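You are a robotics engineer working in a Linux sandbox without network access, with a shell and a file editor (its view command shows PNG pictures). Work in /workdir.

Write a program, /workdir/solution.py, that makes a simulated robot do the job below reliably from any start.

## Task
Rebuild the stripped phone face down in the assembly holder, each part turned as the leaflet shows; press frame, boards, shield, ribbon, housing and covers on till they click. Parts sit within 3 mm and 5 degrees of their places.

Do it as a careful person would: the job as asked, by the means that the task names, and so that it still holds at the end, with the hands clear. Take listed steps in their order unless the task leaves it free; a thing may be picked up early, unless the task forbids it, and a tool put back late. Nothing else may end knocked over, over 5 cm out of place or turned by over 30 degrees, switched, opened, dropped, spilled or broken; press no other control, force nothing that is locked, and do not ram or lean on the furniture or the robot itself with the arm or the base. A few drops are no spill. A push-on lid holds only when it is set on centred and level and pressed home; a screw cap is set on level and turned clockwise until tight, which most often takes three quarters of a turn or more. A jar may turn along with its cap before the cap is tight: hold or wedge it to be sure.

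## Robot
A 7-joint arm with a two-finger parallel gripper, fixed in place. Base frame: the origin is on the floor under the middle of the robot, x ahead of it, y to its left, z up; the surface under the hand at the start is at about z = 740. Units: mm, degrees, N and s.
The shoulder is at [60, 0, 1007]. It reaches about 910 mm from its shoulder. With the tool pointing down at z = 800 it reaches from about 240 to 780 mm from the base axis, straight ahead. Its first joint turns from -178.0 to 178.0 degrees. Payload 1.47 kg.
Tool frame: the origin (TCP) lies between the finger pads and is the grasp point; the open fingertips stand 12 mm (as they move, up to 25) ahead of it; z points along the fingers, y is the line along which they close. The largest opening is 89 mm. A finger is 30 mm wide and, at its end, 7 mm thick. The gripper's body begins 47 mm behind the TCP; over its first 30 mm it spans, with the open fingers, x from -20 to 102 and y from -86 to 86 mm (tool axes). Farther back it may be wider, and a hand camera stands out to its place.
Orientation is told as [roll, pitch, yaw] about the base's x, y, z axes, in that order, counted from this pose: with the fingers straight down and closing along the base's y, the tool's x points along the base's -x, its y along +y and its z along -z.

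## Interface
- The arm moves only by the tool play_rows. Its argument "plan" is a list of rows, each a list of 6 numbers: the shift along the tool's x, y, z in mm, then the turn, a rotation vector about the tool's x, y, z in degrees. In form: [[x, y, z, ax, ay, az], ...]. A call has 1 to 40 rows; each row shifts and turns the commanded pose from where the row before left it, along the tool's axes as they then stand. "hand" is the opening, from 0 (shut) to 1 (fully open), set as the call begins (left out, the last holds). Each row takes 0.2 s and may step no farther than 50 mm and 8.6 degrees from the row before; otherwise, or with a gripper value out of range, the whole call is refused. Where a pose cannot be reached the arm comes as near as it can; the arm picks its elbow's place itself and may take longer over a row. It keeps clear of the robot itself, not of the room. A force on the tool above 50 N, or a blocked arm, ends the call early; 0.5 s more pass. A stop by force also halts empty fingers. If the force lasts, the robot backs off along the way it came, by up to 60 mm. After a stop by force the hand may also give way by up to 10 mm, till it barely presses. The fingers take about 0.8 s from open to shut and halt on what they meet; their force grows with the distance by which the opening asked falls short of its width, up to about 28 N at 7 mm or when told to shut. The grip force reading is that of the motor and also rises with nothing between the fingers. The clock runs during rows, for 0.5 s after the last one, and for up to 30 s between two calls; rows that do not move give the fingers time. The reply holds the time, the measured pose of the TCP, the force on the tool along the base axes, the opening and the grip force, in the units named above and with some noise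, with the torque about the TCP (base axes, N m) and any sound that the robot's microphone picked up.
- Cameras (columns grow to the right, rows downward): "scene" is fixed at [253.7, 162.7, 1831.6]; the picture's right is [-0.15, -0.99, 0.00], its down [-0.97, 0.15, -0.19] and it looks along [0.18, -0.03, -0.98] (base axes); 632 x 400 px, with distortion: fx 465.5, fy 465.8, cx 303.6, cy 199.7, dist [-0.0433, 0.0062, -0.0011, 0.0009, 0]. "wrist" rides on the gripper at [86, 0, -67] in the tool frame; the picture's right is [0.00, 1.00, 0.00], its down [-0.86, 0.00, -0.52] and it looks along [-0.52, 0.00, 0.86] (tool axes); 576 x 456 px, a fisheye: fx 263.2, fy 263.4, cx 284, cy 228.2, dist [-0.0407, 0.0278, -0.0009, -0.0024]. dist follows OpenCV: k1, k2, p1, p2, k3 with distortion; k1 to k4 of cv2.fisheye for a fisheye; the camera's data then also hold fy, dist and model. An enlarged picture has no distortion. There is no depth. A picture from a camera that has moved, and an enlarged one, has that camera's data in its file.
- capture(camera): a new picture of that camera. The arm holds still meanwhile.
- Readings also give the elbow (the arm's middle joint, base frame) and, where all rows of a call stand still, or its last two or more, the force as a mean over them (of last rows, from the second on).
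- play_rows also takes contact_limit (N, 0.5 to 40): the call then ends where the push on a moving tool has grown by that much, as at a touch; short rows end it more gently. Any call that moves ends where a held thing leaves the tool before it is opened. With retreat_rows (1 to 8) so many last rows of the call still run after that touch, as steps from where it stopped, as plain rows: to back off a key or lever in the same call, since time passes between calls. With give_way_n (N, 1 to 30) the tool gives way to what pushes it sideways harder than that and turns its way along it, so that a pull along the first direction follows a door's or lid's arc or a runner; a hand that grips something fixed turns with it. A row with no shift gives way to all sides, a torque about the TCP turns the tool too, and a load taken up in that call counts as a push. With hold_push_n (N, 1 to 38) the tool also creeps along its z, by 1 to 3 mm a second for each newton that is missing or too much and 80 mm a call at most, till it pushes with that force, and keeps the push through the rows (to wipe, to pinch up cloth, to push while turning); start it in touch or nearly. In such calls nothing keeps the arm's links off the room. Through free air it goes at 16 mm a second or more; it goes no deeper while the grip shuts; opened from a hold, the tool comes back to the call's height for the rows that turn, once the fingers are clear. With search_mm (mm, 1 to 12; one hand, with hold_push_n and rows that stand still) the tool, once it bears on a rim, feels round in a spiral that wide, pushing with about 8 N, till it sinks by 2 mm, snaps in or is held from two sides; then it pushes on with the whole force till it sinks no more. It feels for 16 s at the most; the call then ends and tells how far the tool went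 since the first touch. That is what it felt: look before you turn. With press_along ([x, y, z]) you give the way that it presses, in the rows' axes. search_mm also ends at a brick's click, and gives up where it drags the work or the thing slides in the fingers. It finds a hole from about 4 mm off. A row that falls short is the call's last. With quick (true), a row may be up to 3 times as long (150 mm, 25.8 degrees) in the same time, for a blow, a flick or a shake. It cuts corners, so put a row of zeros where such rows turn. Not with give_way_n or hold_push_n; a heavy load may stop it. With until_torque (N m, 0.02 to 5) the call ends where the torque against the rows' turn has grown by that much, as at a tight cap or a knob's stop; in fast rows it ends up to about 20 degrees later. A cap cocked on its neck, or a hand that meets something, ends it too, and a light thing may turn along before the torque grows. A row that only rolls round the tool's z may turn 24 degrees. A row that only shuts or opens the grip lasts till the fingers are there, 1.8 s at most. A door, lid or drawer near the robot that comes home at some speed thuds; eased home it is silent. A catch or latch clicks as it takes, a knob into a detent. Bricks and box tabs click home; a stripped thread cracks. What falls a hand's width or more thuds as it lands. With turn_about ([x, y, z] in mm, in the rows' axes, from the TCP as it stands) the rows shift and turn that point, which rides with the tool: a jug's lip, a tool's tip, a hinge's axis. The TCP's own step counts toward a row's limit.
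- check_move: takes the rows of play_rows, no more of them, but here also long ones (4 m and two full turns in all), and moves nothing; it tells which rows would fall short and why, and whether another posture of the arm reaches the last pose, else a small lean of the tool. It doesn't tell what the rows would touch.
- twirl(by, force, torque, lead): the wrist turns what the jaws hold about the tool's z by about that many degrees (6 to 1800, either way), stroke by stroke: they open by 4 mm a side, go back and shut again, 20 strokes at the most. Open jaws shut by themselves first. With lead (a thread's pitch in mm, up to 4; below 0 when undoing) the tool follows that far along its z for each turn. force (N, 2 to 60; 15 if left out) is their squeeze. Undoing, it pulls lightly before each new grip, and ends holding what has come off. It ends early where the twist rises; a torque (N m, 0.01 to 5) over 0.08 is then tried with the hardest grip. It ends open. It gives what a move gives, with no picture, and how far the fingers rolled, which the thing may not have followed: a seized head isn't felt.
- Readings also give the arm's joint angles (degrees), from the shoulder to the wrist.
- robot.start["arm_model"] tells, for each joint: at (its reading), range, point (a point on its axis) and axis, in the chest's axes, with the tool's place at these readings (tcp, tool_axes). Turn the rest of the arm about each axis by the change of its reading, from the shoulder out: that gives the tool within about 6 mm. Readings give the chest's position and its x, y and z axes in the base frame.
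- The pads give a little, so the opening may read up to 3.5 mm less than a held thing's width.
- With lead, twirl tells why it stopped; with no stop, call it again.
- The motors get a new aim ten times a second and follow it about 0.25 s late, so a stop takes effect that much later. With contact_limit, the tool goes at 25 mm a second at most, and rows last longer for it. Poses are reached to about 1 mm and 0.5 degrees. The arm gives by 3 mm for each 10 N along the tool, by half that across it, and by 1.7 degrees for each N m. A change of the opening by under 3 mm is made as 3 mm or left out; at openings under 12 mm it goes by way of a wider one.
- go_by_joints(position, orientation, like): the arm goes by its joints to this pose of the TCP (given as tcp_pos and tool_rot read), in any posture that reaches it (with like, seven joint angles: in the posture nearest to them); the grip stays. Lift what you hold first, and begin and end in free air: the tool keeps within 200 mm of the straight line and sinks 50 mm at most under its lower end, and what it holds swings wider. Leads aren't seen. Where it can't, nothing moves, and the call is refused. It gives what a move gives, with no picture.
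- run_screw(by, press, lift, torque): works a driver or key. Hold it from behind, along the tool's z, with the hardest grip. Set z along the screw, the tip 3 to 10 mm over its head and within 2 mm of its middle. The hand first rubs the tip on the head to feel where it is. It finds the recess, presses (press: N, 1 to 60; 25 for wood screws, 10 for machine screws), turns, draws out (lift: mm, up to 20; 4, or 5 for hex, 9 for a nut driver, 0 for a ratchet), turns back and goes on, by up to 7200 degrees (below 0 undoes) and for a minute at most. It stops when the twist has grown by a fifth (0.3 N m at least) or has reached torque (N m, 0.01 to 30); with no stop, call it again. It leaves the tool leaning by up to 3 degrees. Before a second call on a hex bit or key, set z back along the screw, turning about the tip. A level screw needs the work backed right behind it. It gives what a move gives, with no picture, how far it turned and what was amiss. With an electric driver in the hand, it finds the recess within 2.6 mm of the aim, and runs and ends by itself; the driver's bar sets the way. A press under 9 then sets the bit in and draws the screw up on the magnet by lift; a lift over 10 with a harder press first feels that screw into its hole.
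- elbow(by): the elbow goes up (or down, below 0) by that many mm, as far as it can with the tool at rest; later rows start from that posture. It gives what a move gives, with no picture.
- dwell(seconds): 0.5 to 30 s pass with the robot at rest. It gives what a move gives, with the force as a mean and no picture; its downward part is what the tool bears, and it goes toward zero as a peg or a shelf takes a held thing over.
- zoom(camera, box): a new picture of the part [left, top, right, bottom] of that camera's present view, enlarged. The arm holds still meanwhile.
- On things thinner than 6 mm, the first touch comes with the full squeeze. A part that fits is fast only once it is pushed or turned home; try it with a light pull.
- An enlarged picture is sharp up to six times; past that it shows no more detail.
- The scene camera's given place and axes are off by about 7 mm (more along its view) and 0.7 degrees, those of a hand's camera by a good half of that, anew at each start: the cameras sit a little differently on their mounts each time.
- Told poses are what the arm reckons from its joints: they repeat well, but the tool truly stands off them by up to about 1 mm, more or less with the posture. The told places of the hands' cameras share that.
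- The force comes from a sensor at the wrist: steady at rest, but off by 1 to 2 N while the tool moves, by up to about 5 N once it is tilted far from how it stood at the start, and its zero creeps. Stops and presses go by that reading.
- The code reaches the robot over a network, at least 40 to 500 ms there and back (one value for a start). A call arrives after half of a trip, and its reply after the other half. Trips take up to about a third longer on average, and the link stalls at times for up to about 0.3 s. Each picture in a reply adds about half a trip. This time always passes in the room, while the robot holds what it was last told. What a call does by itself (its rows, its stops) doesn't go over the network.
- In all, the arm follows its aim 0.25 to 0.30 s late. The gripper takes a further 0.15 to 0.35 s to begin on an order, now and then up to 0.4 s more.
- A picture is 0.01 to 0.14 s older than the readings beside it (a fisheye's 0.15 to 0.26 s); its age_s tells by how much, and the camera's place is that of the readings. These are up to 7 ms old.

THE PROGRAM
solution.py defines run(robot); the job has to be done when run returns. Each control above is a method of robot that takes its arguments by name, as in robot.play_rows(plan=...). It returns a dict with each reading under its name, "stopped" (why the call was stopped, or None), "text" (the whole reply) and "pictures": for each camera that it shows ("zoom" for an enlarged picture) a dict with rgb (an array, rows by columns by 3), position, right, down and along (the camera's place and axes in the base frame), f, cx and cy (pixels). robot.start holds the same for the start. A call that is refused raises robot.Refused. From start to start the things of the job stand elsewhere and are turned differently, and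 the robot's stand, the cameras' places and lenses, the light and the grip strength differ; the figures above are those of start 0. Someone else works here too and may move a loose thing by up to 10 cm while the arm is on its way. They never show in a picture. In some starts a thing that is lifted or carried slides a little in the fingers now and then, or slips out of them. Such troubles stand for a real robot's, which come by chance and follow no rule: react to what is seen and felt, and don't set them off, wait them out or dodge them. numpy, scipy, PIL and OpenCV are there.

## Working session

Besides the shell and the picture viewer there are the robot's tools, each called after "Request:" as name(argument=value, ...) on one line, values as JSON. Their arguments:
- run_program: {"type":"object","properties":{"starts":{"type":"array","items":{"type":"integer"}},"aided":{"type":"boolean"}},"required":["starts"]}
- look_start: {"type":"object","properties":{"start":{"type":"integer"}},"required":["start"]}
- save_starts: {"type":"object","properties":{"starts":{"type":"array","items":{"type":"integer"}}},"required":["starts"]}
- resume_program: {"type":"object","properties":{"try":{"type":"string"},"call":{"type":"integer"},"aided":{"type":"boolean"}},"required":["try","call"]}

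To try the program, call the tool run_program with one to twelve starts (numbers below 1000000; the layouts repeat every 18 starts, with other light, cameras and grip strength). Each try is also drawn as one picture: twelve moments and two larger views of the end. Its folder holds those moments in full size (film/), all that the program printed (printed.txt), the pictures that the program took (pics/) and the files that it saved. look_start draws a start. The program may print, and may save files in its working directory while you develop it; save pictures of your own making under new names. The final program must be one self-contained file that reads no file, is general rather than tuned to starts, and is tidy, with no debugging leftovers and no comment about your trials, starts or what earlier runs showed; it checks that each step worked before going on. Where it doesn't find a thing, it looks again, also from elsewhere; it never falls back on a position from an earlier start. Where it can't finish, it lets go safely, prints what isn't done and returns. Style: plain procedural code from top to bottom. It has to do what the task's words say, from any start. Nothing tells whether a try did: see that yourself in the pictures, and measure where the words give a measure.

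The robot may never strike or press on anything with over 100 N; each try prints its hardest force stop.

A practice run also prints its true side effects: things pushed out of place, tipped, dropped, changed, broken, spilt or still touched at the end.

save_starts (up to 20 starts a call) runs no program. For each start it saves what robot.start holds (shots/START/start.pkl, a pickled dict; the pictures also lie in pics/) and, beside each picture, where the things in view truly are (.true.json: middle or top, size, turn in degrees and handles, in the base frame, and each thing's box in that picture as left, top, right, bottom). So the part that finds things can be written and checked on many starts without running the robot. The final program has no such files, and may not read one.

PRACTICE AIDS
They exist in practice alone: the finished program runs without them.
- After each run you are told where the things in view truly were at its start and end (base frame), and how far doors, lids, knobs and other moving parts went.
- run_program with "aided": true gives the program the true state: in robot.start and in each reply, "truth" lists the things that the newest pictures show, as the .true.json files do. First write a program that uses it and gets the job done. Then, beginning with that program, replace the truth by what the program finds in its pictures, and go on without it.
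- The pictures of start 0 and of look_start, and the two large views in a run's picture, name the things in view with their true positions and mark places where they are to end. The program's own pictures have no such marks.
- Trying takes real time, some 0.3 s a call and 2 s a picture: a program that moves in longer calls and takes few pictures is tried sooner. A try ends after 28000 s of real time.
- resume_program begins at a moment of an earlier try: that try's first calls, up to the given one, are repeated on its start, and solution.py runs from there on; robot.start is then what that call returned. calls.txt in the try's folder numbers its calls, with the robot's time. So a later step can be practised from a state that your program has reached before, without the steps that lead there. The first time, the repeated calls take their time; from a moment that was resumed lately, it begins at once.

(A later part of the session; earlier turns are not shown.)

```bash
cd /workdir; sed -n 1,420p src/f_handle.py
```

```text
# ---------------------------------------------------------------- getting about

def reachable(job, hand):
    _, radius, twist = polar(hand)
    return 235 < radius < 716 and abs(twist) < 150 and clear_of_leaflet(job, hand)


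def travel(job, target, **options):
    """Goes to the target by way of a height that clears the holder's pins, and round the leaflet."""
    height = max(TABLE + 68, min(job.aim[2, 3], target[2, 3]))
    start, end = (at_height(frame, max(frame[2, 3], height)) for frame in (job.aim, target))
    stops = [start, end]
    middle = (np.array(polar(start)) + polar(end)) / 2
    for inward in (40, 80, 120, 160):
        if all(clear_of_leaflet(job, frame) for a, b in zip(stops, stops[1:]) for frame in path(a, b, 20, 8)[1:-1]):
            break
        stops = [start, from_polar(middle[0], max(middle[1] - inward, 260), middle[2], height), end]
    stops = stops[int(start[2, 3] == job.aim[2, 3]):] + [target] * int(end[2, 3] != target[2, 3])
    if not move(job, *stops, rest=4, **options):
        return False
    drift = inverse(job.aim) @ job.hand
    job.aim = job.aim @ nudge(np.r_[0.6 * drift[:3, 3], 0.3 * turn_of(drift)])
    return True


def rise(job, by):
    return move(job, raised(job.aim, by), step=6, rest=0)


def settle(job, target, point, tolerance):
    """Brings a point that rides with the hand onto its place, to a tolerance in x, y, z and yaw.

    The arm halts up to half a millimetre off and skips smaller steps, so it goes out and back
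    along each axis that is off, and comes down afresh, till the readings agree.
    """
    tilt = inverse(level(target)) @ target
    for attempt in range(24):
        error = np.r_[apply(target, point) - apply(job.hand, point), wrap(yaw_of(target) - yaw_of(job.hand))]
        off = np.abs(error) > np.array(tolerance) * (1 + attempt / 20)
        if not off.any():
            break
        x, y, z, yaw = np.r_[job.aim[:3, 3], yaw_of(job.aim)] + off * error * np.where(np.abs(error) > 0.8, 1, 0.25)
        swing = 2.2 + attempt * 0.37 % 0.9
        dx, dy, _, turn = off * swing * (-1) ** attempt
        stops = [pose(x + dx, y + dy, z + swing, yaw + turn / 2), pose(x, y, z + swing, yaw), pose(x, y, z, yaw)]
        if not move(job, *[stop @ tilt for stop in stops], rest=0):
            return False
    job.log("settle", attempt, error)
    return True


def set_opening(job, opening):
    return move(job, rest=5, opening=opening)


# ---------------------------------------------------------------- room for the fingers

def seat_of(job, stage):
    return job.phone @ stage.seat


def loose_parts(job, name):
    """The other parts that are still to be fitted, with their likeliest poses."""
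    return [(other.part, job.guesses[other.part.name][0]) for other in STAGES
            if other.part.name != name and other not in job.placed and job.guesses.get(other.part.name)]


def obstacles(job, stage):
    """The things, with their poses, that the fingers have to miss when they handle a part."""
    fitted = [(other.part, seat_of(job, other)) for other in job.placed]
    return [(HOLDER, job.holder)] + fitted + job.pedestals + loose_parts(job, stage.part.name)


def heights(things, points):
    """The height of the tallest thing at each point."""
    tallest = np.full(len(points), TABLE)
    for thing, frame in things:
        if np.linalg.norm(points[:, :2] - frame[:2, 3], axis=1).min() < np.linalg.norm(thing.size[:2]) / 2:
            local, height = apply(inverse(level(frame)), points), np.full(len(points), -np.inf)
            for outline in thing.outlines + thing.studs:
                height[depth_inside(outline, local) > 0] = outline.z if outline.colour else -np.inf
            tallest = np.maximum(tallest, frame[2, 3] + height)
    return tallest


def footprint(tips, width, opening):
    """Points under the fingertips, as they move between width and opening."""
    across = np.arange(width / 2 - 0.2, opening / 2 + 8, 0.7)
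    return apply(tips, corners(np.r_[-across, across], np.linspace(-15.5, 15.5, 27), [0]))


def release_opening(width):
    return max(width + 3.5, 12.2)


def release_height(job, stage, tips, width):
    """How high over its seat a part has to be let go for the fingertips to clear its neighbours."""
    tips = seat_of(job, stage) @ tips
    floor = heights(obstacles(job, stage), footprint(tips, width, release_opening(width))).max()
    return max(floor + 0.5 - tips[2, 3], 1.5 if stage.press else 0.4)


def grips(job, stage, frame):
    """The ways to take a part that lies at this pose, the best first.

    Each has the fingertips' pose in the part's frame and the width between them, and tells whether
    the part can be set onto its seat in that grip.
    """
    thing, things = stage.part, obstacles(job, stage)
    on_table = frame[2, 3] - thing.size[2] < TABLE + 2.5
    ground = TABLE if on_table else TABLE + REST_HEIGHT
    bare = table_map(job, at_height(frame, TABLE + REST_HEIGHT), 130, 1)[0] if on_table else np.ones((261, 261))
    options = []
    for turn in (0, 180, 90, 270):
        width, length = thing.size[:2][::1 if turn % 180 == 0 else -1]
        limit = max(14, length // 2 - 18)
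        for shift in np.arange(-limit, limit + 1) if width < 75 else ():
            flat = pose(yaw=turn) @ pose(0, shift)
            floor = max(ground, heights(things, footprint(frame @ flat, width, width + 7)).max())
            depth = min(stage.depth, frame[2, 3] - floor - 0.3)
            tips = raised(flat, -depth)
            hand = tips @ pose(z=lead(width))
            if depth < 2.2 or not reachable(job, frame @ hand):
                continue
            lift = release_height(job, stage, tips, width)
            direct = lift < 8.5 and reachable(job, seat_of(job, stage) @ hand)
            columns, rows, _ = (footprint(flat, width + 4, width + 7) + 130.5).astype(int).T
            failures = sum(np.abs(other - frame @ flat)[:2] @ [8, 8, 0, 1] @ [1, 1] < 6 for other in job.failed_grips)
            cost = ((lift if direct else 20) + 2 * (stage.depth - depth) + (0, 1, 2, 1)[turn // 90]
                    + 0.06 * abs(shift) + 0.6 * max(0, abs(shift) - limit + 6)
                    + 60 * (1 - bare[rows, columns].mean()) + 30 * failures)
            options.append(SimpleNamespace(tips=tips, width=width, direct=direct, cost=cost, lift=lift))
    return sorted(options, key=lambda option: option.cost)


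# ---------------------------------------------------------------- looking at a part

def look_at(job, thing, frame, margin):
    half = thing.size[:2] / 2 + margin
    return look(job, apply(frame, corners((-half[0], half[0]), (-half[1], half[1]), [0])))


def crossing(job, views, frames):
    """The point nearest to the lines of sight from the cameras through these poses."""
    normal, right = np.zeros((3, 3)), np.zeros(3)
    for view, frame in zip(views, frames):
        ray = frame[:3, 3] - camera_pose(job, view)[:3, 3]
        across = np.eye(3) - np.outer(ray, ray) / (ray @ ray)
        normal, right = normal + across, right + across @ frame[:3, 3]
    return np.linalg.solve(normal, right)


def view_from(job, thing, frame, margin, height, twists):
    """A picture of a thing from over it, at the first twist of the hand that will do, or None."""
    bearing, radius, _ = polar(frame)
    for higher in (0, 40, 80):
        for twist in twists:
            hand = from_polar(bearing, np.clip(radius, 245, 705), twist, max(frame[2, 3], TABLE + 16) + height + higher)
            if reachable(job, hand):
                travel(job, hand, opening=FULL_OPENING)
                return look_at(job, thing, frame, margin)
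    return None


def upright(job, thing, frame):
    """Of the poses in which a part looks the same, the one that is turned most like the phone."""
    turn = yaw_of(frame) - yaw_of(job.phone)
    return frame @ pose(yaw=wrap(turn, thing.period) - turn)


def is_small(thing):
    return thing.size.max() < 20


def sight(job, thing, guess, reach, swing):
    """Measures a part near a guess, from two sides. Returns its pose, or None where it isn't there."""
    guess = upright(job, thing, guess)
    twist = np.clip(polar(guess)[2], -80, 80)
    side = -1 if twist > 0 else 1
    views, frames, best = [], [], 0.0
    for height, turns in ((65, (70, -70, 110)), (50, (0, -30, -60))):
        view = view_from(job, thing, guess, reach, height, twist + side * np.array(turns))
        if view is None:
            return None
        score, guess = spot(job, view, thing, level(guess), reach, swing)
        job.log("spot", thing.name, score, guess)
        if score < 0.1:
            return None
        views.append(view)
        frames.append(guess)
        reach, swing, best = min(reach, 14), min(swing, 10), max(best, score)
    guess[:3, 3] = crossing(job, views, frames)
    frames = [spot(job, view, thing, guess, 1.8, 3)[1] for view in views]
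    guess = frames[1]
    guess[:3, 3] = crossing(job, views, frames)
    flat, flat_share = refine(job, views, thing.outlines, guess, (3, 3, 3, 0.2, 0.2, 5))
    frame, share = refine(job, views, thing.outlines, flat, (3, 3, 3, 8, 8, 5))
    job.log("sight", thing.name, flat_share, flat, share, frame, views=views, frame=frame, thing=thing)
    if flat_share > share - 0.05:
        frame, share = flat, flat_share
    within_other = any(covers(other, place, frame[:3, 3]) and frame[2, 3] - thing.size[2] < place[2, 3] - 2.5
                       for other, place in loose_parts(job, thing.name) if area(other) > 2 * area(thing))
    if share < 0.5 or best < (0.33 if is_small(thing) else 0.2) or within_other:
        return None
    return upright(job, thing, frame)


def see_held(job, stage, held, spread):
    """Measures how a part sits in the hand, which may differ from held by spread (mm along y and z).

    Returns its pose in the hand's frame, or None.
    """
    thing = stage.part
    view = look_at(job, thing, job.hand @ held, 7)
    guess, eye = view.hand @ held, camera_pose(job, view)[:3, 3]
    ray = apply(inverse(view.hand), spot(job, view, thing, guess, 5, 2)[1][:3, 3]) - apply(inverse(view.hand), eye)
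    fixed = 1 + np.argmin(spread)
    found = held.copy()
    found[:3, 3] = apply(inverse(view.hand), eye) + ray * (held[fixed, 3] - apply(inverse(view.hand), eye)[fixed]) / ray[fixed]
    along = np.abs(held[:3, :3].T @ np.r_[1, spread])
    fits = [refine(job, [view], thing.outlines, view.hand @ start, (*along, 1.5, 1.5, 0.3)) for start in (held, found)]
    frame, share = max(fits, key=lambda fit: fit[1])
    job.log("held", thing.name, fits[0][1], fits[1][1], inverse(view.hand) @ frame, views=[view], frame=frame, thing=thing)
    return inverse(view.hand) @ frame if share > 0.5 else None


def see_phone(job, stage, held):
    """Measures anew where the phone lies, by the thing on which the held part is aligned."""
    stack = [(HOLDER, pose(z=-PAD_HEIGHT))] + [(other.part, other.seat) for other in job.placed]
    first = [thing.name for thing, _ in stack].index(stage.on.name)
    view = look_at(job, stage.part, seat_of(job, stage), 30 if stage.on is HOLDER else 22)
    hiding = [(thing, job.phone @ seat) for thing, seat in stack[first + 1:]] + [(stage.part, view.hand @ held)]
    for thing, place in hiding:
        half = thing.size[:2] / 2 + 0.9
        blot(job, view, place, (-half[0], half[0]), (-half[1], half[1]), (-thing.size[2], 0.3))
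    frame, share = refine(job, [view], stage.on.outlines, job.phone @ stack[first][1], (1, 1, 0.02, 0.02, 0.02, 0.3))
    before = seat_of(job, stage)
    if share > 0.4:
        job.phone = frame @ inverse(stack[first][1])
    job.log("base", stage.on.name, share, inverse(before) @ seat_of(job, stage), views=[view], frame=frame, thing=stage.on)


# ---------------------------------------------------------------- handling a part

def pick(job, stage, frame, grip):
    """Takes a part by its sides. Returns its pose in the hand's frame, or None."""
    hand = frame @ grip.tips @ pose(-job.midline, 0, lead(grip.width))
    job.log("grip", grip.tips, grip.direct, grip.lift, grip.cost)
    if (travel(job, raised(hand, 8 - grip.tips[2, 3]), opening=grip.width + 7) and touch(job, hand, 2.0, 3.0) is None
            and settle(job, hand, (0, 0, -lead(grip.width)), (0.7, 0.9, 0.25, 9))):
        set_opening(job, max(grip.width - 12, 0))
        job.log("gripped", job.opening, job.reply["finger_force"], job.reply["ft_force"])
        if is_holding(job, grip):
            held = pose(job.midline, 0, hand[2, 3] - job.hand[2, 3] - lead(grip.width)) @ inverse(grip.tips)
            held = see_held(job, stage, held, (3, 0.05))
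            if held is not None:
                job.grip = grip
                if abs(frame[2, 3] - stage.part.size[2] - TABLE - PEDESTAL_HEIGHT) < 1.5 and not lies_on_something(job, stage, frame):
                    job.pedestals.append((stage.part, at_height(frame, TABLE + PEDESTAL_HEIGHT)))
                return held
        set_opening(job, grip.width + 7)
    job.log("NOPICK", job.hand[2, 3] - hand[2, 3], job.reply["stopped"])
    job.failed_grips.append(frame @ grip.tips)
    rise(job, 15)
    return None


def is_holding(job, grip):
    return grip.width - 4.5 < job.opening < grip.width + 2.5


def let_go(job):
    set_opening(job, release_opening(job.grip.width))
    job.grip = None
    rise(job, 18)


def carry(job, stage, held, target):
    """Takes the held part to a pose of the hand. Where it slips out, notes where to look for it."""
    if move(job, raised(job.aim, 8), step=4, rest=0) and travel(job, target, step=35):
        return True
    job.guesses[stage.part.name] = [at_height(level(job.hand @ held), TABLE + 12)]
    move(job, rest=5)
    job.log("LOST", stage.part.name, job.hand, job.opening)
    if is_holding(job, job.grip):
        raise Trouble(f"the arm was stopped while it carried the {stage.part.name}")
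    job.grip = None
    return False


def place(job, stage, held):
    """Sets the held part onto its seat and lets go."""
    between_pins = stage.on is HOLDER
    over = level(seat_of(job, stage)) @ inverse(level(held))
    if not carry(job, stage, held, over @ pose(0, 0 if between_pins else -14, 24)):
        return
    seen = see_held(job, stage, held, (0.05, 3))
    if seen is not None:
        if abs(seen[2, 3] - held[2, 3]) > 0.5: job.log("SLID", stage.part.name, inverse(held) @ seen)
        held, job.midline = seen, seen[0, 3]
    see_phone(job, stage, held)
    seat, width = level(seat_of(job, stage)), job.grip.width
    lift = release_height(job, stage, inverse(level(held)) @ pose(job.midline, 0, -lead(width)), width)
    over = raised(seat @ inverse(level(held)), lift)
    entry = max(3, 15 - lift) if between_pins else 3
    slack = 0.3 if between_pins else 0.15
    if (move(job, raised(over, entry + 8), raised(over, entry), rest=0)
            and settle(job, raised(over, entry), held[:3, 3], (slack, slack, 0.3, 12 / stage.part.size[1]))):
        touch(job, raised(job.aim, -entry), 2.0, 2.0)
    job.log("down", bool(job.reply["stopped"]), inverse(seat) @ job.hand @ held, job.reply["ft_force"])
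    let_go(job)
    job.guesses[stage.part.name] = [seat]


def free_spot(job, name):
    """A bare spot on the table near the holder, with room for the fingers."""
    half, scale = 320, 0.25
    plane = at_height(level(job.holder), TABLE)
    bare, _ = table_map(job, plane, half, scale)
    room = cv2.distanceTransform(np.pad(bare, 1).astype(np.uint8), cv2.DIST_L2, 5)[1:-1, 1:-1] / scale
    rows, columns = np.nonzero(room > 15)
    x, y = columns / scale - half, rows / scale - half
    for index in np.argsort(np.hypot(x, y) - 20 * np.minimum(room[rows, columns], 40)):
        place = plane @ pose(x[index], y[index])
        if (280 < polar(place)[1] < 660 and all(apart(place, other) > 45 for _, other in loose_parts(job, name))
                and all(reachable(job, place @ pose(z=25, yaw=turn)) for turn in (-70, 0, 70))):
            return place
    raise Trouble("there is no room on the table")


def set_aside(job, stage, held, lean=0.0):
    """Puts the held part down on the table. Let go with a lean, it tips onto its back."""
    target = raised(free_spot(job, stage.part.name), stage.part.size[2])
    over = target @ inverse(level(held))
    if not reachable(job, over):
        over = target @ pose(yaw=180) @ inverse(level(held))
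    if carry(job, stage, held, raised(over, 25)):
        over = over @ level(held) @ pose(pitch=lean) @ inverse(level(held))
        move(job, raised(over, 25), raised(over, 8), step=10)
        touch(job, raised(over, -8))
        job.log("aside", stage.part.name, target, job.hand @ held)
        let_go(job)
        job.guesses[stage.part.name] = [target]


def shut_hand(job, tips):
    """A pose of the hand, either way round, that has its shut fingertips at this pose, or None."""
    hands = [tips @ pose(yaw=turn) @ pose(-job.midline, 0, lead(0)) for turn in (0, 180)]
    return next((hand for hand in hands if reachable(job, hand)), None)


def lower_onto(job, tips):
    """Sets the shut fingertips onto what lies at this pose. Returns whether they met it."""
    hand = shut_hand(job, tips)
    return hand is not None and travel(job, raised(hand, 8), opening=0) and touch(job, raised(hand, -7)) is not None


def push(job, force, *targets, rest=0):
    """Pushes down with a steady force, while the hand goes through the targets."""
    move(job, *targets, step=1.0, turn=2.0, rest=rest, hold_push_n=force)
    job.aim = raised(at_height(job.aim, job.hand[2, 3]), -0.3 * force)


def drag(job, tips, start, *stops):
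    """Drags a part from a pose through others, under the shut fingertips."""
    if lower_onto(job, tips):
        job.log("touched", job.hand[2, 3] - lead(job.opening) - tips[2, 3])
        hand = inverse(level(start)) @ job.aim
        push(job, 3.0, *[at_height(level(stop), start[2, 3]) @ hand for stop in stops])
        job.log("dragged", job.hand[2, 3] - lead(job.opening) - tips[2, 3], job.reply["ft_force"])
    rise(job, 15)


def drag_clear(job, stage, frame):
    """Drags a part out of a tight place, to where the fingers can take it."""
    things = obstacles(job, stage)
    for distance in (10, 15, 20):
        for heading in range(0, 360, 15):
            way = pose(*frame[:3, 3], yaw_of(job.holder) + heading)
            target = way @ pose(0, distance) @ inverse(way) @ frame
            swept = apply(way, corners(np.linspace(-7.5, 7.5, 7), np.arange(-3, distance + 28), [0]))
            ground = heights(things, apply(way, corners([0], (0, distance + 3), [0])))
            if (heights(things, swept).max() < frame[2, 3] - 1 and np.ptp(ground) < 1
                    and shut_hand(job, way @ pose(0, 12)) is not None
                    and any(grip.tips[2, 3] < -4 for grip in grips(job, stage, target))):
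                job.log("drag", distance, heading)
                drag(job, way @ pose(0, 12), frame, target)
                job.guesses[stage.part.name] = [target]
                return
    raise Trouble(f"the {stage.part.name} lies where it can't be gripped")


def press(job, stage, frame):
    """Pushes a part home with the shut fingers. Returns whether it clicked."""
    clicked = False
    for x, y in stage.press:
        if not clicked and lower_onto(job, level(frame) @ pose(x, y)):
            for force in (26, 38):
                if not clicked:
                    push(job, force, rest=12)
                    clicked = "snap" in job.reply.get("heard", "")
                    job.log("press", force, clicked, (job.hand @ pose(z=-lead(0)))[2, 3] - seat_of(job, stage)[2, 3], job.reply["ft_force"])
            rise(job, 25)
    return clicked


# ---------------------------------------------------------------- parts that are astray

def find_on_side(job, stage):
    """Looks for a small part that lies on its side.

    Returns a stage for the block as it lies, and its pose with the part's top facing along y.
    """
    thing = stage.part
    for turn in range(0, max(thing.period, 90), 90):
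        width, length = thing.size[:2][::1 if turn == 0 else -1]
        block = part(thing.name, thing.outlines[0].colour, (width, thing.size[2], length), 0.3, 180, [])
        for score, guess in candidates(job, block, TABLE + length, 2):
```

```bash
cd /workdir; sed -n 421,900p src/f_handle.py
```

```text
            job.log("side?", score, guess)
            frame = sight(job, block, guess, 12, 25) if score > 0.3 else None
            for way in () if frame is None else (level(frame), level(frame) @ pose(yaw=180)):
                face = way @ pose(0, thing.size[2] / 2, -length / 2, pitch=-90) @ pose(yaw=turn)
                view = view_from(job, thing, face, 6, 25, polar(way)[2] + np.array([0, 35, -35]))
                if view: job.log("face", spot(job, view, thing, face, 1.8, 3)[0], way, views=[view], frame=face, thing=thing)
                if view and spot(job, view, thing, face, 1.8, 3)[0] > 0.4:
                    return SimpleNamespace(**{**vars(stage), "part": block}), way
    return None, None


def stand_up(job, stage, frame):
    """Takes a block at the fingers' far corner and lets it go leaning, or else moves it into the open."""
    options = grips(job, stage, frame)
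    corner = [grip for grip in options if grip.tips[1, 1] > 0.9 and grip.tips[1, 3] > 12.5 and grip.cost < 50]
    if not options:
        return drag_clear(job, stage, frame)
    grip = max(corner, key=lambda option: option.tips[1, 3]) if corner else options[0]
    held = pick(job, stage, frame, grip)
    if held is not None:
        set_aside(job, stage, held, 50.0 if corner else 0.0)


def look_round(job, offset):
    """Takes the overviews anew, from other bearings, and lists where the loose parts may lie."""
    job.sectors = {}
    for bearing in job.bearings:
        overview(job, bearing + offset)
    hide_leaflet(job)
    list_guesses(job)


def locate(job, stage):
    """Finds a part where it was last seen, or else looks over the table anew."""
    name = stage.part.name
    for offset in (12, -14, 5, -22, None):
        for guess in job.guesses[name]:
            frame = sight(job, stage.part, guess, 22, 25)
            if frame is not None:
                job.guesses[name] = [frame]
                return frame
        if offset is None:
            break
        look_round(job, offset)
        lying, frame = find_on_side(job, stage) if is_small(stage.part) and job.scores[name] < 0.3 else (None, None)
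        if lying:
            job.guesses[name] = []
            stand_up(job, lying, frame)
    raise Trouble(f"the {name} wasn't found")


def lies_on_something(job, stage, frame):
    things = [(HOLDER, job.holder)] + loose_parts(job, stage.part.name)
    return any(covers(thing, place, frame[:3, 3], 3) for thing, place in things if area(thing) > area(stage.part))


def shift(job, stage, frame, to_seat):
    """Takes a part to its seat, or else to a spot on the table where it is easier to grip."""
    options = grips(job, stage, level(frame))
    if not options:
        return drag_clear(job, stage, level(frame))
    held = pick(job, stage, level(frame), options[0])
    if held is not None and to_seat and options[0].direct:
        place(job, stage, held)
    elif held is not None:
        set_aside(job, stage, held)


def clear_strays(job):
    """Takes small parts that lie on the holder or on other parts out of the way."""
    for stage in STAGES:
        name = stage.part.name
        if is_small(stage.part) and (job.scores[name] < 0.3 or lies_on_something(job, stage, job.guesses[name][0])):
            for _ in range(6):
                frame = locate(job, stage)
                job.log("stray", name, frame, inverse(job.holder) @ frame, lies_on_something(job, stage, frame))
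                if not lies_on_something(job, stage, frame):
                    break
                shift(job, stage, frame, False)
            else:
                raise Trouble(f"the {name} couldn't be taken out of the way")


# ---------------------------------------------------------------- fitting a part

def coax(job, stage, frame):
    """Slides a part that has just missed its seat over it and a little to each side, till it drops in."""
    seat = seat_of(job, stage)
    sides = [] if stage.press else [(1.2, 0), (0, 1.2), (-1.2, 0), (0, -1.2), (1.2, 0), (0, 0)]
    drag(job, level(frame), frame, seat, *[seat @ pose(x, y) for x, y in sides])


def install(job, stage):
    name, clicked = stage.part.name, not stage.press
    job.failed_grips = []
    for attempt in range(8):
        frame = locate(job, stage)
        off = inverse(seat_of(job, stage)) @ frame
        turn, proud = abs(yaw_of(off)), off[2, 3]
        distance = np.hypot(*off[:2, 3])
        if distance < 6: job.log("placed", name, attempt, off, TRUTH(job, stage))
        in_line = distance < 1.2 and turn < 4 and tilt_of(off) < 4
        if in_line and clicked and proud < 1.2:
            break
        if in_line and not clicked and proud < 3:
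            clicked = press(job, stage, frame)
        elif distance < 5 and turn < 20:
            coax(job, stage, frame)
        else:
            shift(job, stage, frame, True)
    else:
        raise Trouble(f"the {name} couldn't be seated")
    if stage.part is FRAME:
        job.phone = frame @ inverse(stage.seat)
    job.placed.append(stage)
```

```bash
cd /workdir; cat work/sm.py work/ov.py work/gr.py work/sv.py; N=60 python3 work/sm.py 029_start16 | cut -c1-200; ls runs | tail -12; ls runs/029_start16 | head -40
```

```text
"""compact summary of runs: only what is out of the ordinary"""
import sys,glob,re
for d in sorted(sum((glob.glob('/workdir/runs/'+a+'*') if '_' not in a else glob.glob('/workdir/runs/'+a) for a in sys.argv[1:]),[])):
    L=[l for l in open(d+'/log.txt').read().split('\n') if l and not re.search(r"TEXT \['(stops so far[^']*|heard: snap)'(, 'heard: snap')?\]",l)]
    snaps=[l for l in L if ' SNAP ' in l and 'survey' not in l and 'strays' not in l]
    print('==',d.split('/')[-1],len(snaps),'parts', L[-1][:11]);n=0
    for l in L:
        m=re.search(r' placed ([a-z ]+) (\d) \((\S+) (\S+) (\S+) \| (\S+) \| (\S+) (\S+)\)',l)
        if m:
            x,y,z,yaw,p,r=map(float,m.groups()[2:]);pr=m.group(1) in('frame','large board','small board','shield','ribbon','housing','back plate','lens cover')
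            odd=max(abs(x),abs(y))>.9 or abs(yaw)>2.5 or max(abs(p),abs(r))>2 or z>(2.3 if pr else .9) or int(m.group(2))>1+pr
        else: odd=re.search(r'FAIL|LOST|SLID|NOPICK|drag|touched|press \d+ False|aside|stray |side\?|face |TEXT|NOTE',l) and not re.search(r'press 26 False',l)
        if odd:
            n+=1
            if n<=int(__import__('os').environ.get('N',22)): print(re.sub(r'stopped in row.*as much as was asked.*','touch',l)[:175 if 'FAIL' in l else 135] if 'FAIL' not in l else l[:16]+l[-110:])
import sys;sys.path.insert(0,'/workdir/work')
from dbg import *
def loadjob(r,name='survey'):
    job=SimpleNamespace(**pickle.load(open(glob.glob(f'/workdir/runs/{r}/job_{name}.pkl')[0],'rb')));job.log=lambda*a,**k:None
    job.placed=[s for s in STAGES if s.part.name in job.placed];return job
if __name__=='__main__':
    job=loadjob(sys.argv[1]);views=[v for s in job.sectors.values() for v in s]
    c,_,_=plan_view(job,views,at_height(level(job.holder),757)@pose(float(sys.argv[2]),float(sys.argv[3])),(float(sys.argv[4]),float(sys.argv[5])),float(sys.argv[6]))
    cv2.imwrite('/workdir/work/t.png',c[::-1,:,::-1])
import sys;sys.path.insert(0,'/workdir/work')
from ov import *
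import core,re
st=[s for s in STAGES if s.part is SELFIE_CAMERA][0]
for r in sorted(glob.glob('/workdir/runs/02[58]_*')):
    l=[l for l in open(r+'/log.txt') if ' stray (' in l][0]
    x,y,z,yaw=map(float,re.search(r'\((\S+) (\S+) (\S+) \| (\S+)',l).groups())
    r=r.split('/')[-1];job=loadjob(r);job.pedestals=[];job.failed_grips=[];job.placed=[]
    for s in STAGES: job.guesses[s.part.name]=[at_height(g,753+s.part.size[2]) for g in job.guesses[s.part.name]]
    f=upright(job,SELFIE_CAMERA,pose(x,y,z,yaw));on=lies_on_something(job,st,f)
    if not on: job.placed=STAGES[:7]
    t=time.time();o=grips(job,st,f)
    print(r,on,len(o),round(time.time()-t,1),[(round(yaw_of(g.tips)),g.tips[:3,3].round(1).tolist(),bool(g.direct),round(float(g.lift),1),round(float(g.cost),1)) for g in o[:2]])
    if not o:
        job.log=print;core.drag=lambda*a:None;t=time.time();drag_clear(job,st,f);print(time.time()-t)
"""usage: sv.py RUN n1 n2 ... : overlays of logged views"""
import sys;sys.path.insert(0,'/workdir/work')
from dbg import *
run=sys.argv[1];ims=[];size=420
for a in sys.argv[2:]:
    if a.startswith('s='): size=int(a[2:]);continue
    raw=a.endswith('r');a=a.rstrip('r')
    d=pickle.load(open(glob.glob(f'/workdir/runs/{run}*/v{int(a):03d}.pkl')[0],'rb'));job=SimpleNamespace(mount=d['mount'])
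    for v in d['views']:
        ims.append(label(overlay(job,SimpleNamespace(**v),BY[d['thing']].outlines,None if raw else d['frame'],size,crop=False),f"#{a} {d['what']} {d['thing']}"))
sheet(ims,min(len(ims),max(1,1300//size)))
== 029_start16 13 parts  929  2462 
  53   126 side? 0.82 (485.72 -71.14 748.00 | -167.86 | 0.0 0.0)
  59   172 face 0.04 (485.08 -71.34 747.83 | -176.19 | 0.0 0.0) #4
  61   181 face 0.61 (485.08 -71.34 747.83 | 3.81 | 0.0 0.0) #5
  63   187 NOPICK 3.44 touch
  79   209 side? 0.82 (485.39 -71.28 748.00 | -174.71 | 0.0 0.0)
  85   255 face 0.04 (485.01 -71.20 747.99 | -176.07 | 0.0 0.0) #7
  87   263 face 0.68 (485.01 -71.20 747.99 | 3.93 | 0.0 0.0) #8
  89   270 NOPICK 3.28 touch
 105   291 side? 0.86 (485.45 -70.87 748.00 | -174.86 | 0.0 0.0)
 111   337 face 0.04 (485.69 -71.81 749.21 | -176.29 | 0.0 0.0) #10
 113   345 face 0.49 (485.69 -71.81 749.21 | 3.71 | 0.0 0.0) #11
 115   357 NOPICK 2.06 touch
 131   377 side? 0.82 (485.46 -71.46 748.00 | -169.86 | 0.0 0.0)
 137   422 face 0.04 (485.14 -71.31 748.00 | -176.10 | 0.0 0.0) #13
 139   431 face 0.70 (485.14 -71.31 748.00 | 3.90 | 0.0 0.0) #14
 141   437 NOPICK 3.16 touch
 142   439 FAIL 4, in locate     raise Trouble(f"the {name} wasn't found") <run_path>.Trouble: the selfie camera wasn't found 
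 252   719 placed large board 1 (-0.04 0.49 1.32 | -0.01 | -2.3 -0.3) TRUE tilt 0 z [765.0, 767.0] yaw -0.2
 294   821 placed small board 2 (-0.11 1.14 1.28 | -0.41 | 0.8 -1.3) TRUE tilt 0 z [763.0, 768.0] yaw -1.2
 296   827 touched 1.35
 297   828 dragged 1.35 [2.6, 0.3, 2.2]
 302   840 placed small board 3 (-0.26 0.93 0.85 | -0.73 | 0.0 -0.0) TRUE tilt 0 z [763.0, 768.0] yaw -1.2
 328   894 placed gold camera 1 (0.83 0.61 1.48 | -2.04 | 0.3 10.9) TRUE tilt 13 z [761.0, 769.0] yaw -3.0
 330   901 touched -0.12
 331   906 dragged -0.22 [0.4, -1.0, 2.9]
 336   917 placed gold camera 2 (0.20 -0.03 1.63 | 1.22 | 0.3 6.3) TRUE tilt 13 z [761.0, 769.0] yaw -2.0
 338   923 touched -0.17
 339   928 dragged -0.67 [-0.8, -1.1, 3.3]
 344   940 placed gold camera 3 (0.29 -0.54 1.21 | -1.84 | -0.2 11.5) TRUE tilt 13 z [761.0, 769.0] yaw -3.0
 346   946 touched 0.55
 347   950 dragged 0.25 [0.3, -0.8, 2.5]
 352   962 placed gold camera 4 (0.48 -0.22 1.24 | -1.45 | -0.3 13.6) TRUE tilt 13 z [761.0, 769.0] yaw -1.0
 354   968 touched 0.21
 355   973 dragged 0.01 [-0.3, -0.6, 2.5]
 360   985 placed gold camera 5 (-0.67 -0.58 2.10 | 0.24 | 0.2 4.6) TRUE tilt 3 z [763.0, 769.0] yaw -0.0
 362   991 touched -0.44
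 363   996 dragged -0.94 [-0.8, -1.3, 4.0]
 368  1007 placed gold camera 6 (0.27 -0.18 1.28 | -0.07 | -0.3 14.5) TRUE tilt 14 z [761.0, 769.0] yaw -0.0
 370  1013 touched 0.48
 371  1018 dragged 0.08 [-0.2, -0.6, 2.6]
 376  1030 placed gold camera 7 (-0.11 -1.02 1.86 | 0.18 | -0.3 5.2) TRUE tilt 4 z [763.0, 769.0] yaw -0.0
 378  1036 touched -0.30
 379  1041 dragged -0.60 [-1.0, -0.5, 4.8]
 380  1043 FAIL ll     raise Trouble(f"the {name} couldn't be seated") <run_path>.Trouble: the gold camera couldn't be seated 
 403  1090 placed large camera 1 (0.96 -0.13 1.45 | 0.27 | 0.7 10.2) TRUE tilt 10 z [761.0, 769.0] yaw 0.3
 405  1096 touched 0.02
 406  1101 dragged -0.18 [-0.5, -1.3, 3.0]
 411  1113 placed large camera 2 (-0.29 -0.63 1.35 | 1.09 | 0.3 8.6) TRUE tilt 10 z [761.0, 769.0] yaw 0.3
 413  1119 touched 0.33
 414  1124 dragged -0.17 [-0.1, -1.5, 2.7]
 419  1136 placed large camera 3 (-0.49 -0.51 1.22 | 0.77 | -0.3 8.8) TRUE tilt 10 z [761.0, 769.0] yaw 0.3
 421  1142 touched 0.45
 422  1146 dragged -0.35 [-0.8, -1.4, 3.0]
 427  1158 placed large camera 4 (-0.39 -0.67 1.45 | 0.99 | 0.1 8.7) TRUE tilt 10 z [761.0, 769.0] yaw 0.3
 429  1164 touched 0.12
 430  1169 dragged -0.18 [-0.4, -1.2, 3.2]
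 435  1180 placed large camera 5 (-0.52 -0.61 1.67 | 1.88 | -0.1 6.5) TRUE tilt 10 z [761.0, 769.0] yaw 0.3
 437  1187 touched 0.01
 438  1192 dragged -0.39 [-0.5, -0.6, 2.9]
 443  1204 placed large camera 6 (-0.41 -0.49 1.81 | 2.34 | 0.4 6.7) TRUE tilt 10 z [761.0, 769.0] yaw 1.3
027_start0
027_start10
027_start6
028_start14
028_start15
028_start16
028_start17
029_start1
029_start12
029_start16
029_start5
030_start12
calls.txt
film
film.png
job_back_plate.pkl
job_battery.pkl
job_frame.pkl
job_headphone_jack.pkl
job_housing.pkl
job_large_board.pkl
job_lens_cover.pkl
job_loudspeaker.pkl
job_ribbon.pkl
job_screen.pkl
job_shield.pkl
job_small_board.pkl
job_survey.pkl
job_vibration_motor.pkl
log.txt
moves.pkl
pics
printed.txt
solution.py
v001.pkl
v002.pkl
v003.pkl
v004.pkl
v005.pkl
v006.pkl
v007.pkl
v008.pkl
v009.pkl
v010.pkl
v011.pkl
v012.pkl
v013.pkl
v014.pkl
v015.pkl
v016.pkl
v017.pkl
v018.pkl
```

View /workdir/start0/pics/000_scene.png

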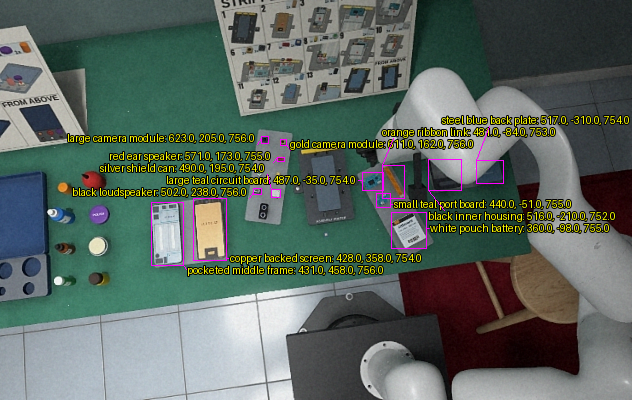

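```bash
cd /workdir; grep -v TEXT runs/029_start1/log.txt | sed -n '20,75p' | cut -c1-170; cat work/dbg.py | head -40; cat work/ed.py
```

```text
  30    46 guesses vibration motor [(0.89, 355.0, 146.0, -90), (0.2, 468.0, -97.0, -122), (0.14, 456.0, -116.0, -90), (0.13, 460.0, -131.0, -90)]
  30    46 guesses selfie camera [(0.48, 377.0, -30.0, -83), (0.2, 452.0, 41.0, -73), (0.15, 462.0, -138.0, -84), (0.13, 528.0, -129.0, -84)]
  30    46 SNAP survey
  32    80 spot selfie camera 0.79 (376.85 -30.02 758.00 | -82.62 | 0.0 0.0)
  34    84 spot selfie camera 0.73 (378.14 -27.98 758.00 | -85.12 | 0.0 0.0)
  34    84 sight selfie camera 0.92 (376.05 -28.34 754.96 | -84.70 | -0.1 -0.0) 0.92 (376.04 -28.34 754.94 | -84.53 | -1.1 -0.3) #2
  34    84 stray selfie camera (376.05 -28.34 754.96 | -84.70 | -0.1 -0.0) (2.20 -71.36 4.95 | 5.27 | -0.2 -0.0) True
  34    84 drag 10 180
  36    90 touched 4.46
  37    94 dragged -0.04 [0.9, -0.3, 2.5]
  40   100 spot selfie camera 0.58 (369.65 -27.54 754.96 | -86.63 | 0.0 0.0)
  42   104 spot selfie camera 0.82 (369.34 -28.03 754.96 | -84.13 | 0.0 0.0)
  42   104 sight selfie camera 0.86 (369.79 -28.00 755.60 | -84.84 | 0.0 0.1) 0.86 (369.79 -28.00 755.59 | -85.14 | 0.2 1.3) #3
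  42   104 stray selfie camera (369.79 -28.00 755.60 | -84.84 | 0.0 0.1) (1.85 -77.61 5.60 | 5.13 | -0.1 0.1) True
  42   104 drag 10 135
  46   121 spot selfie camera 0.63 (369.71 -28.00 755.60 | -84.84 | 0.0 0.0)
  48   125 spot selfie camera 0.81 (370.05 -27.97 755.60 | -86.20 | 0.0 0.0)
  48   125 sight selfie camera 0.88 (369.65 -27.88 755.12 | -84.80 | -0.0 0.1) 0.88 (369.64 -27.89 755.11 | -85.42 | -0.2 1.7) #4
  48   125 stray selfie camera (369.65 -27.88 755.12 | -84.80 | -0.0 0.1) (1.74 -77.76 5.12 | 5.17 | -0.1 0.1) True
  48   125 drag 10 135
  50   134 touched 8.30
  51   138 dragged -1.00 [0.5, 0.1, 0.0]
  54   148 spot selfie camera 0.64 (369.70 -27.73 755.12 | -84.80 | 0.0 0.0)
  56   152 spot selfie camera 0.79 (369.83 -27.86 755.12 | -86.16 | 0.0 0.0)
  56   152 sight selfie camera 0.89 (369.73 -27.85 755.08 | -84.89 | -0.1 0.0) 0.90 (369.73 -27.85 755.08 | -85.13 | -0.3 0.8) #5
  56   152 stray selfie camera (369.73 -27.85 755.08 | -84.89 | -0.1 0.0) (1.71 -77.68 5.09 | 5.08 | -0.2 0.1) True
  56   152 drag 10 135
  58   160 touched 8.53
  59   164 dragged -1.27 [0.2, 0.3, 0.0]
  62   173 spot selfie camera 0.66 (369.63 -27.72 755.08 | -84.89 | 0.0 0.0)
  64   178 spot selfie camera 0.82 (369.46 -27.95 755.08 | -84.32 | 0.0 0.0)
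  64   178 sight selfie camera 0.92 (369.69 -27.86 755.37 | -85.06 | 0.0 0.1) 0.92 (369.69 -27.86 755.37 | -85.20 | 0.2 0.6) #6
  64   178 stray selfie camera (369.69 -27.86 755.37 | -85.06 | 0.0 0.1) (1.72 -77.72 5.37 | 4.91 | -0.1 0.1) True
  64   178 drag 10 135
  66   186 touched 8.05
  67   189 dragged -1.55 [0.2, 0.6, -0.1]
  70   199 spot selfie camera 0.63 (369.92 -27.86 755.37 | -85.06 | 0.0 0.0)
  72   203 spot selfie camera 0.82 (369.92 -27.86 755.37 | -84.49 | 0.0 0.0)
  72   203 sight selfie camera 0.90 (369.91 -27.82 755.45 | -84.97 | 0.0 0.1) 0.91 (369.91 -27.82 755.45 | -85.12 | 0.2 0.8) #7
  72   203 stray selfie camera (369.91 -27.82 755.45 | -84.97 | 0.0 0.1) (1.68 -77.49 5.46 | 5.00 | -0.1 0.1) True
  72   203 drag 10 135
  74   212 touched 8.76
  75   215 dragged -2.64 [0.4, 0.2, 0.1]
  76   217 FAIL Traceback (most recent call last):   File "solution.py", line 1358, in run     clear_strays(job); snapshot(job, 'strays')     ~~~~~~~~~~~~^^^^^   File "so
  78   221 spot screen 0.71 (530.39 260.07 754.60 | -93.56 | 0.0 0.0)
  80   226 spot screen 0.69 (530.39 260.07 754.60 | -93.74 | 0.0 0.0)
  80   226 sight screen 0.90 (530.50 260.06 754.72 | -93.65 | -0.0 0.1) 0.90 (530.50 260.05 754.72 | -93.65 | -0.0 0.1) #8
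  80   226 grip (0.00 0.00 -8.00 | 0.00 | 0.0 0.0) True 0.40 0.40
  87   241 settle 5 [-0.46  0.25 -0.08  0.15]
  88   243 gripped 66.10 28.20 [0.4, 0.2, 0.9]
  89   243 held screen 0.99 0.99 (0.17 -0.25 -12.50 | 0.03 | -0.1 0.2) #9
  92   249 held screen 0.63 0.64 (0.23 -0.13 -12.65 | -0.09 | -0.1 -3.9) #10
  93   249 base assembly holder 0.93 (0.05 -0.05 -0.04 | -0.06 | -0.0 0.0) #11
  99   259 settle 5 [-0.3  -0.21  0.14  0.06]
 100   262 down True (-0.21 0.48 4.66 | -0.07 | 0.1 -3.9) [0.5, 0.1, 0.6]
 104   270 spot screen 0.66 (447.68 -25.83 759.70 | -89.97 | 0.0 0.0)
import sys;sys.path.insert(0,'/workdir/work')
from core import *
import pickle,time,glob,json
np.set_printoptions(precision=2,suppress=True,linewidth=200)
BY={p.name:p for p in [s.part for s in STAGES]+[HOLDER]}
def fmt(T): 
    l=inverse(level(T))@T;r=np.degrees(turn_of(l))
    return '(%.2f %.2f %.2f | %.2f | %.1f %.1f)'%(*T[:3,3],yaw_of(T),r[0],r[1])
def overlay(job,view,outlines,T,size=576,gam=1.0,crop=True):
    k=2
    im=((view.rgb/255.)**gam*255).astype(np.uint8)
    im=cv2.resize(im,None,fx=k,fy=k,interpolation=cv2.INTER_CUBIC)
    fr=cv2.resize(view.free,None,fx=k,fy=k,interpolation=cv2.INTER_NEAREST)
    cs,_=cv2.findContours(1-fr,cv2.RETR_LIST,cv2.CHAIN_APPROX_SIMPLE);cv2.drawContours(im,cs,-1,(0,0,255),1)
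    if T is not None:
        m=edge_model(outlines,np.clip(sum(o.half.sum() for o in outlines) / 80, 0.4, 2))
        m2,ok,px,_,_=find_edges(job,view,m,T,.3)
        uv=(project(job,view,apply(T,m2[:,:3]))+.5)*k-.5
        for p,o in zip(uv,ok): cv2.circle(im,(int(round(p[0])),int(round(p[1]))),2,(0,255,0) if o else (255,0,0),-1)
        if crop and len(uv):
            c=(uv.min(0)+uv.max(0))/2;h=(uv.max(0)-uv.min(0)).max()*.7
            a=np.maximum(c-h,0).astype(int);b=(c+h).astype(int);im=im[a[1]:b[1],a[0]:b[0]]
    s=size/max(im.shape[:2]);im=cv2.resize(im,None,fx=s,fy=s,interpolation=cv2.INTER_AREA)
    o=np.zeros((size,size,3),np.uint8);o[:min(size,im.shape[0]),:min(size,im.shape[1])]=im[:size,:size];return o
def sheet(ims,cols,name='/workdir/work/t.png'):
    ims=list(ims)
    while len(ims)%cols: ims.append(np.zeros_like(ims[0]))
    cv2.imwrite(name,np.vstack([np.hstack(ims[i:i+cols]) for i in range(0,len(ims),cols)])[...,::-1])
def label(im,t):
    cv2.putText(im,t,(4,14),0,.45,(0,0,0),3);cv2.putText(im,t,(4,14),0,.45,(255,255,0),1);return im
import copy
def fit_outline(job,pairs,o,reaches=(1,.7,.5,.35,.3),side=0,fixz=False):
    """pairs: (view, frame). Fits middle, half, z of one outline."""
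    o=copy.deepcopy(o)
    if side==0: o.wall=0
    for w in reaches:
        m=edge_model([o],.4);A=[];b=[]
        if side: m=m[m[:,6]!=0]
        for v,T in pairs:
            e=find_edges(job,v,m,T,w)
import glob
def sub(a,b,n=1):
    hits=[f for f in sorted(glob.glob('/workdir/src/*.py')) if a in open(f).read()]
    assert len(hits)==1,(hits,a)
    s=open(hits[0]).read()
    assert n!=1 or s.count(a)==1,(s.count(a),a)
    open(hits[0],'w').write(s.replace(a,b))
def func(name,new):
    """replace a whole top-level function"""
    import re
    hits=[f for f in sorted(glob.glob('/workdir/src/*.py')) if re.search(r'^def %s\('%name,open(f).read(),re.M)]
    assert len(hits)==1,(hits,name)
    s=open(hits[0]).read()
    i=re.search(r'^def %s\('%name,s,re.M).start()
    m=re.search(r'\n\n\n(?=\S)',s[i:])
    j=i+m.start() if m else len(s.rstrip('\n'))
    if new.strip(): s=s[:i]+new.strip('\n')+s[j:]
    else: s=s[:i-3]+s[j:]
    open(hits[0],'w').write(s)
```

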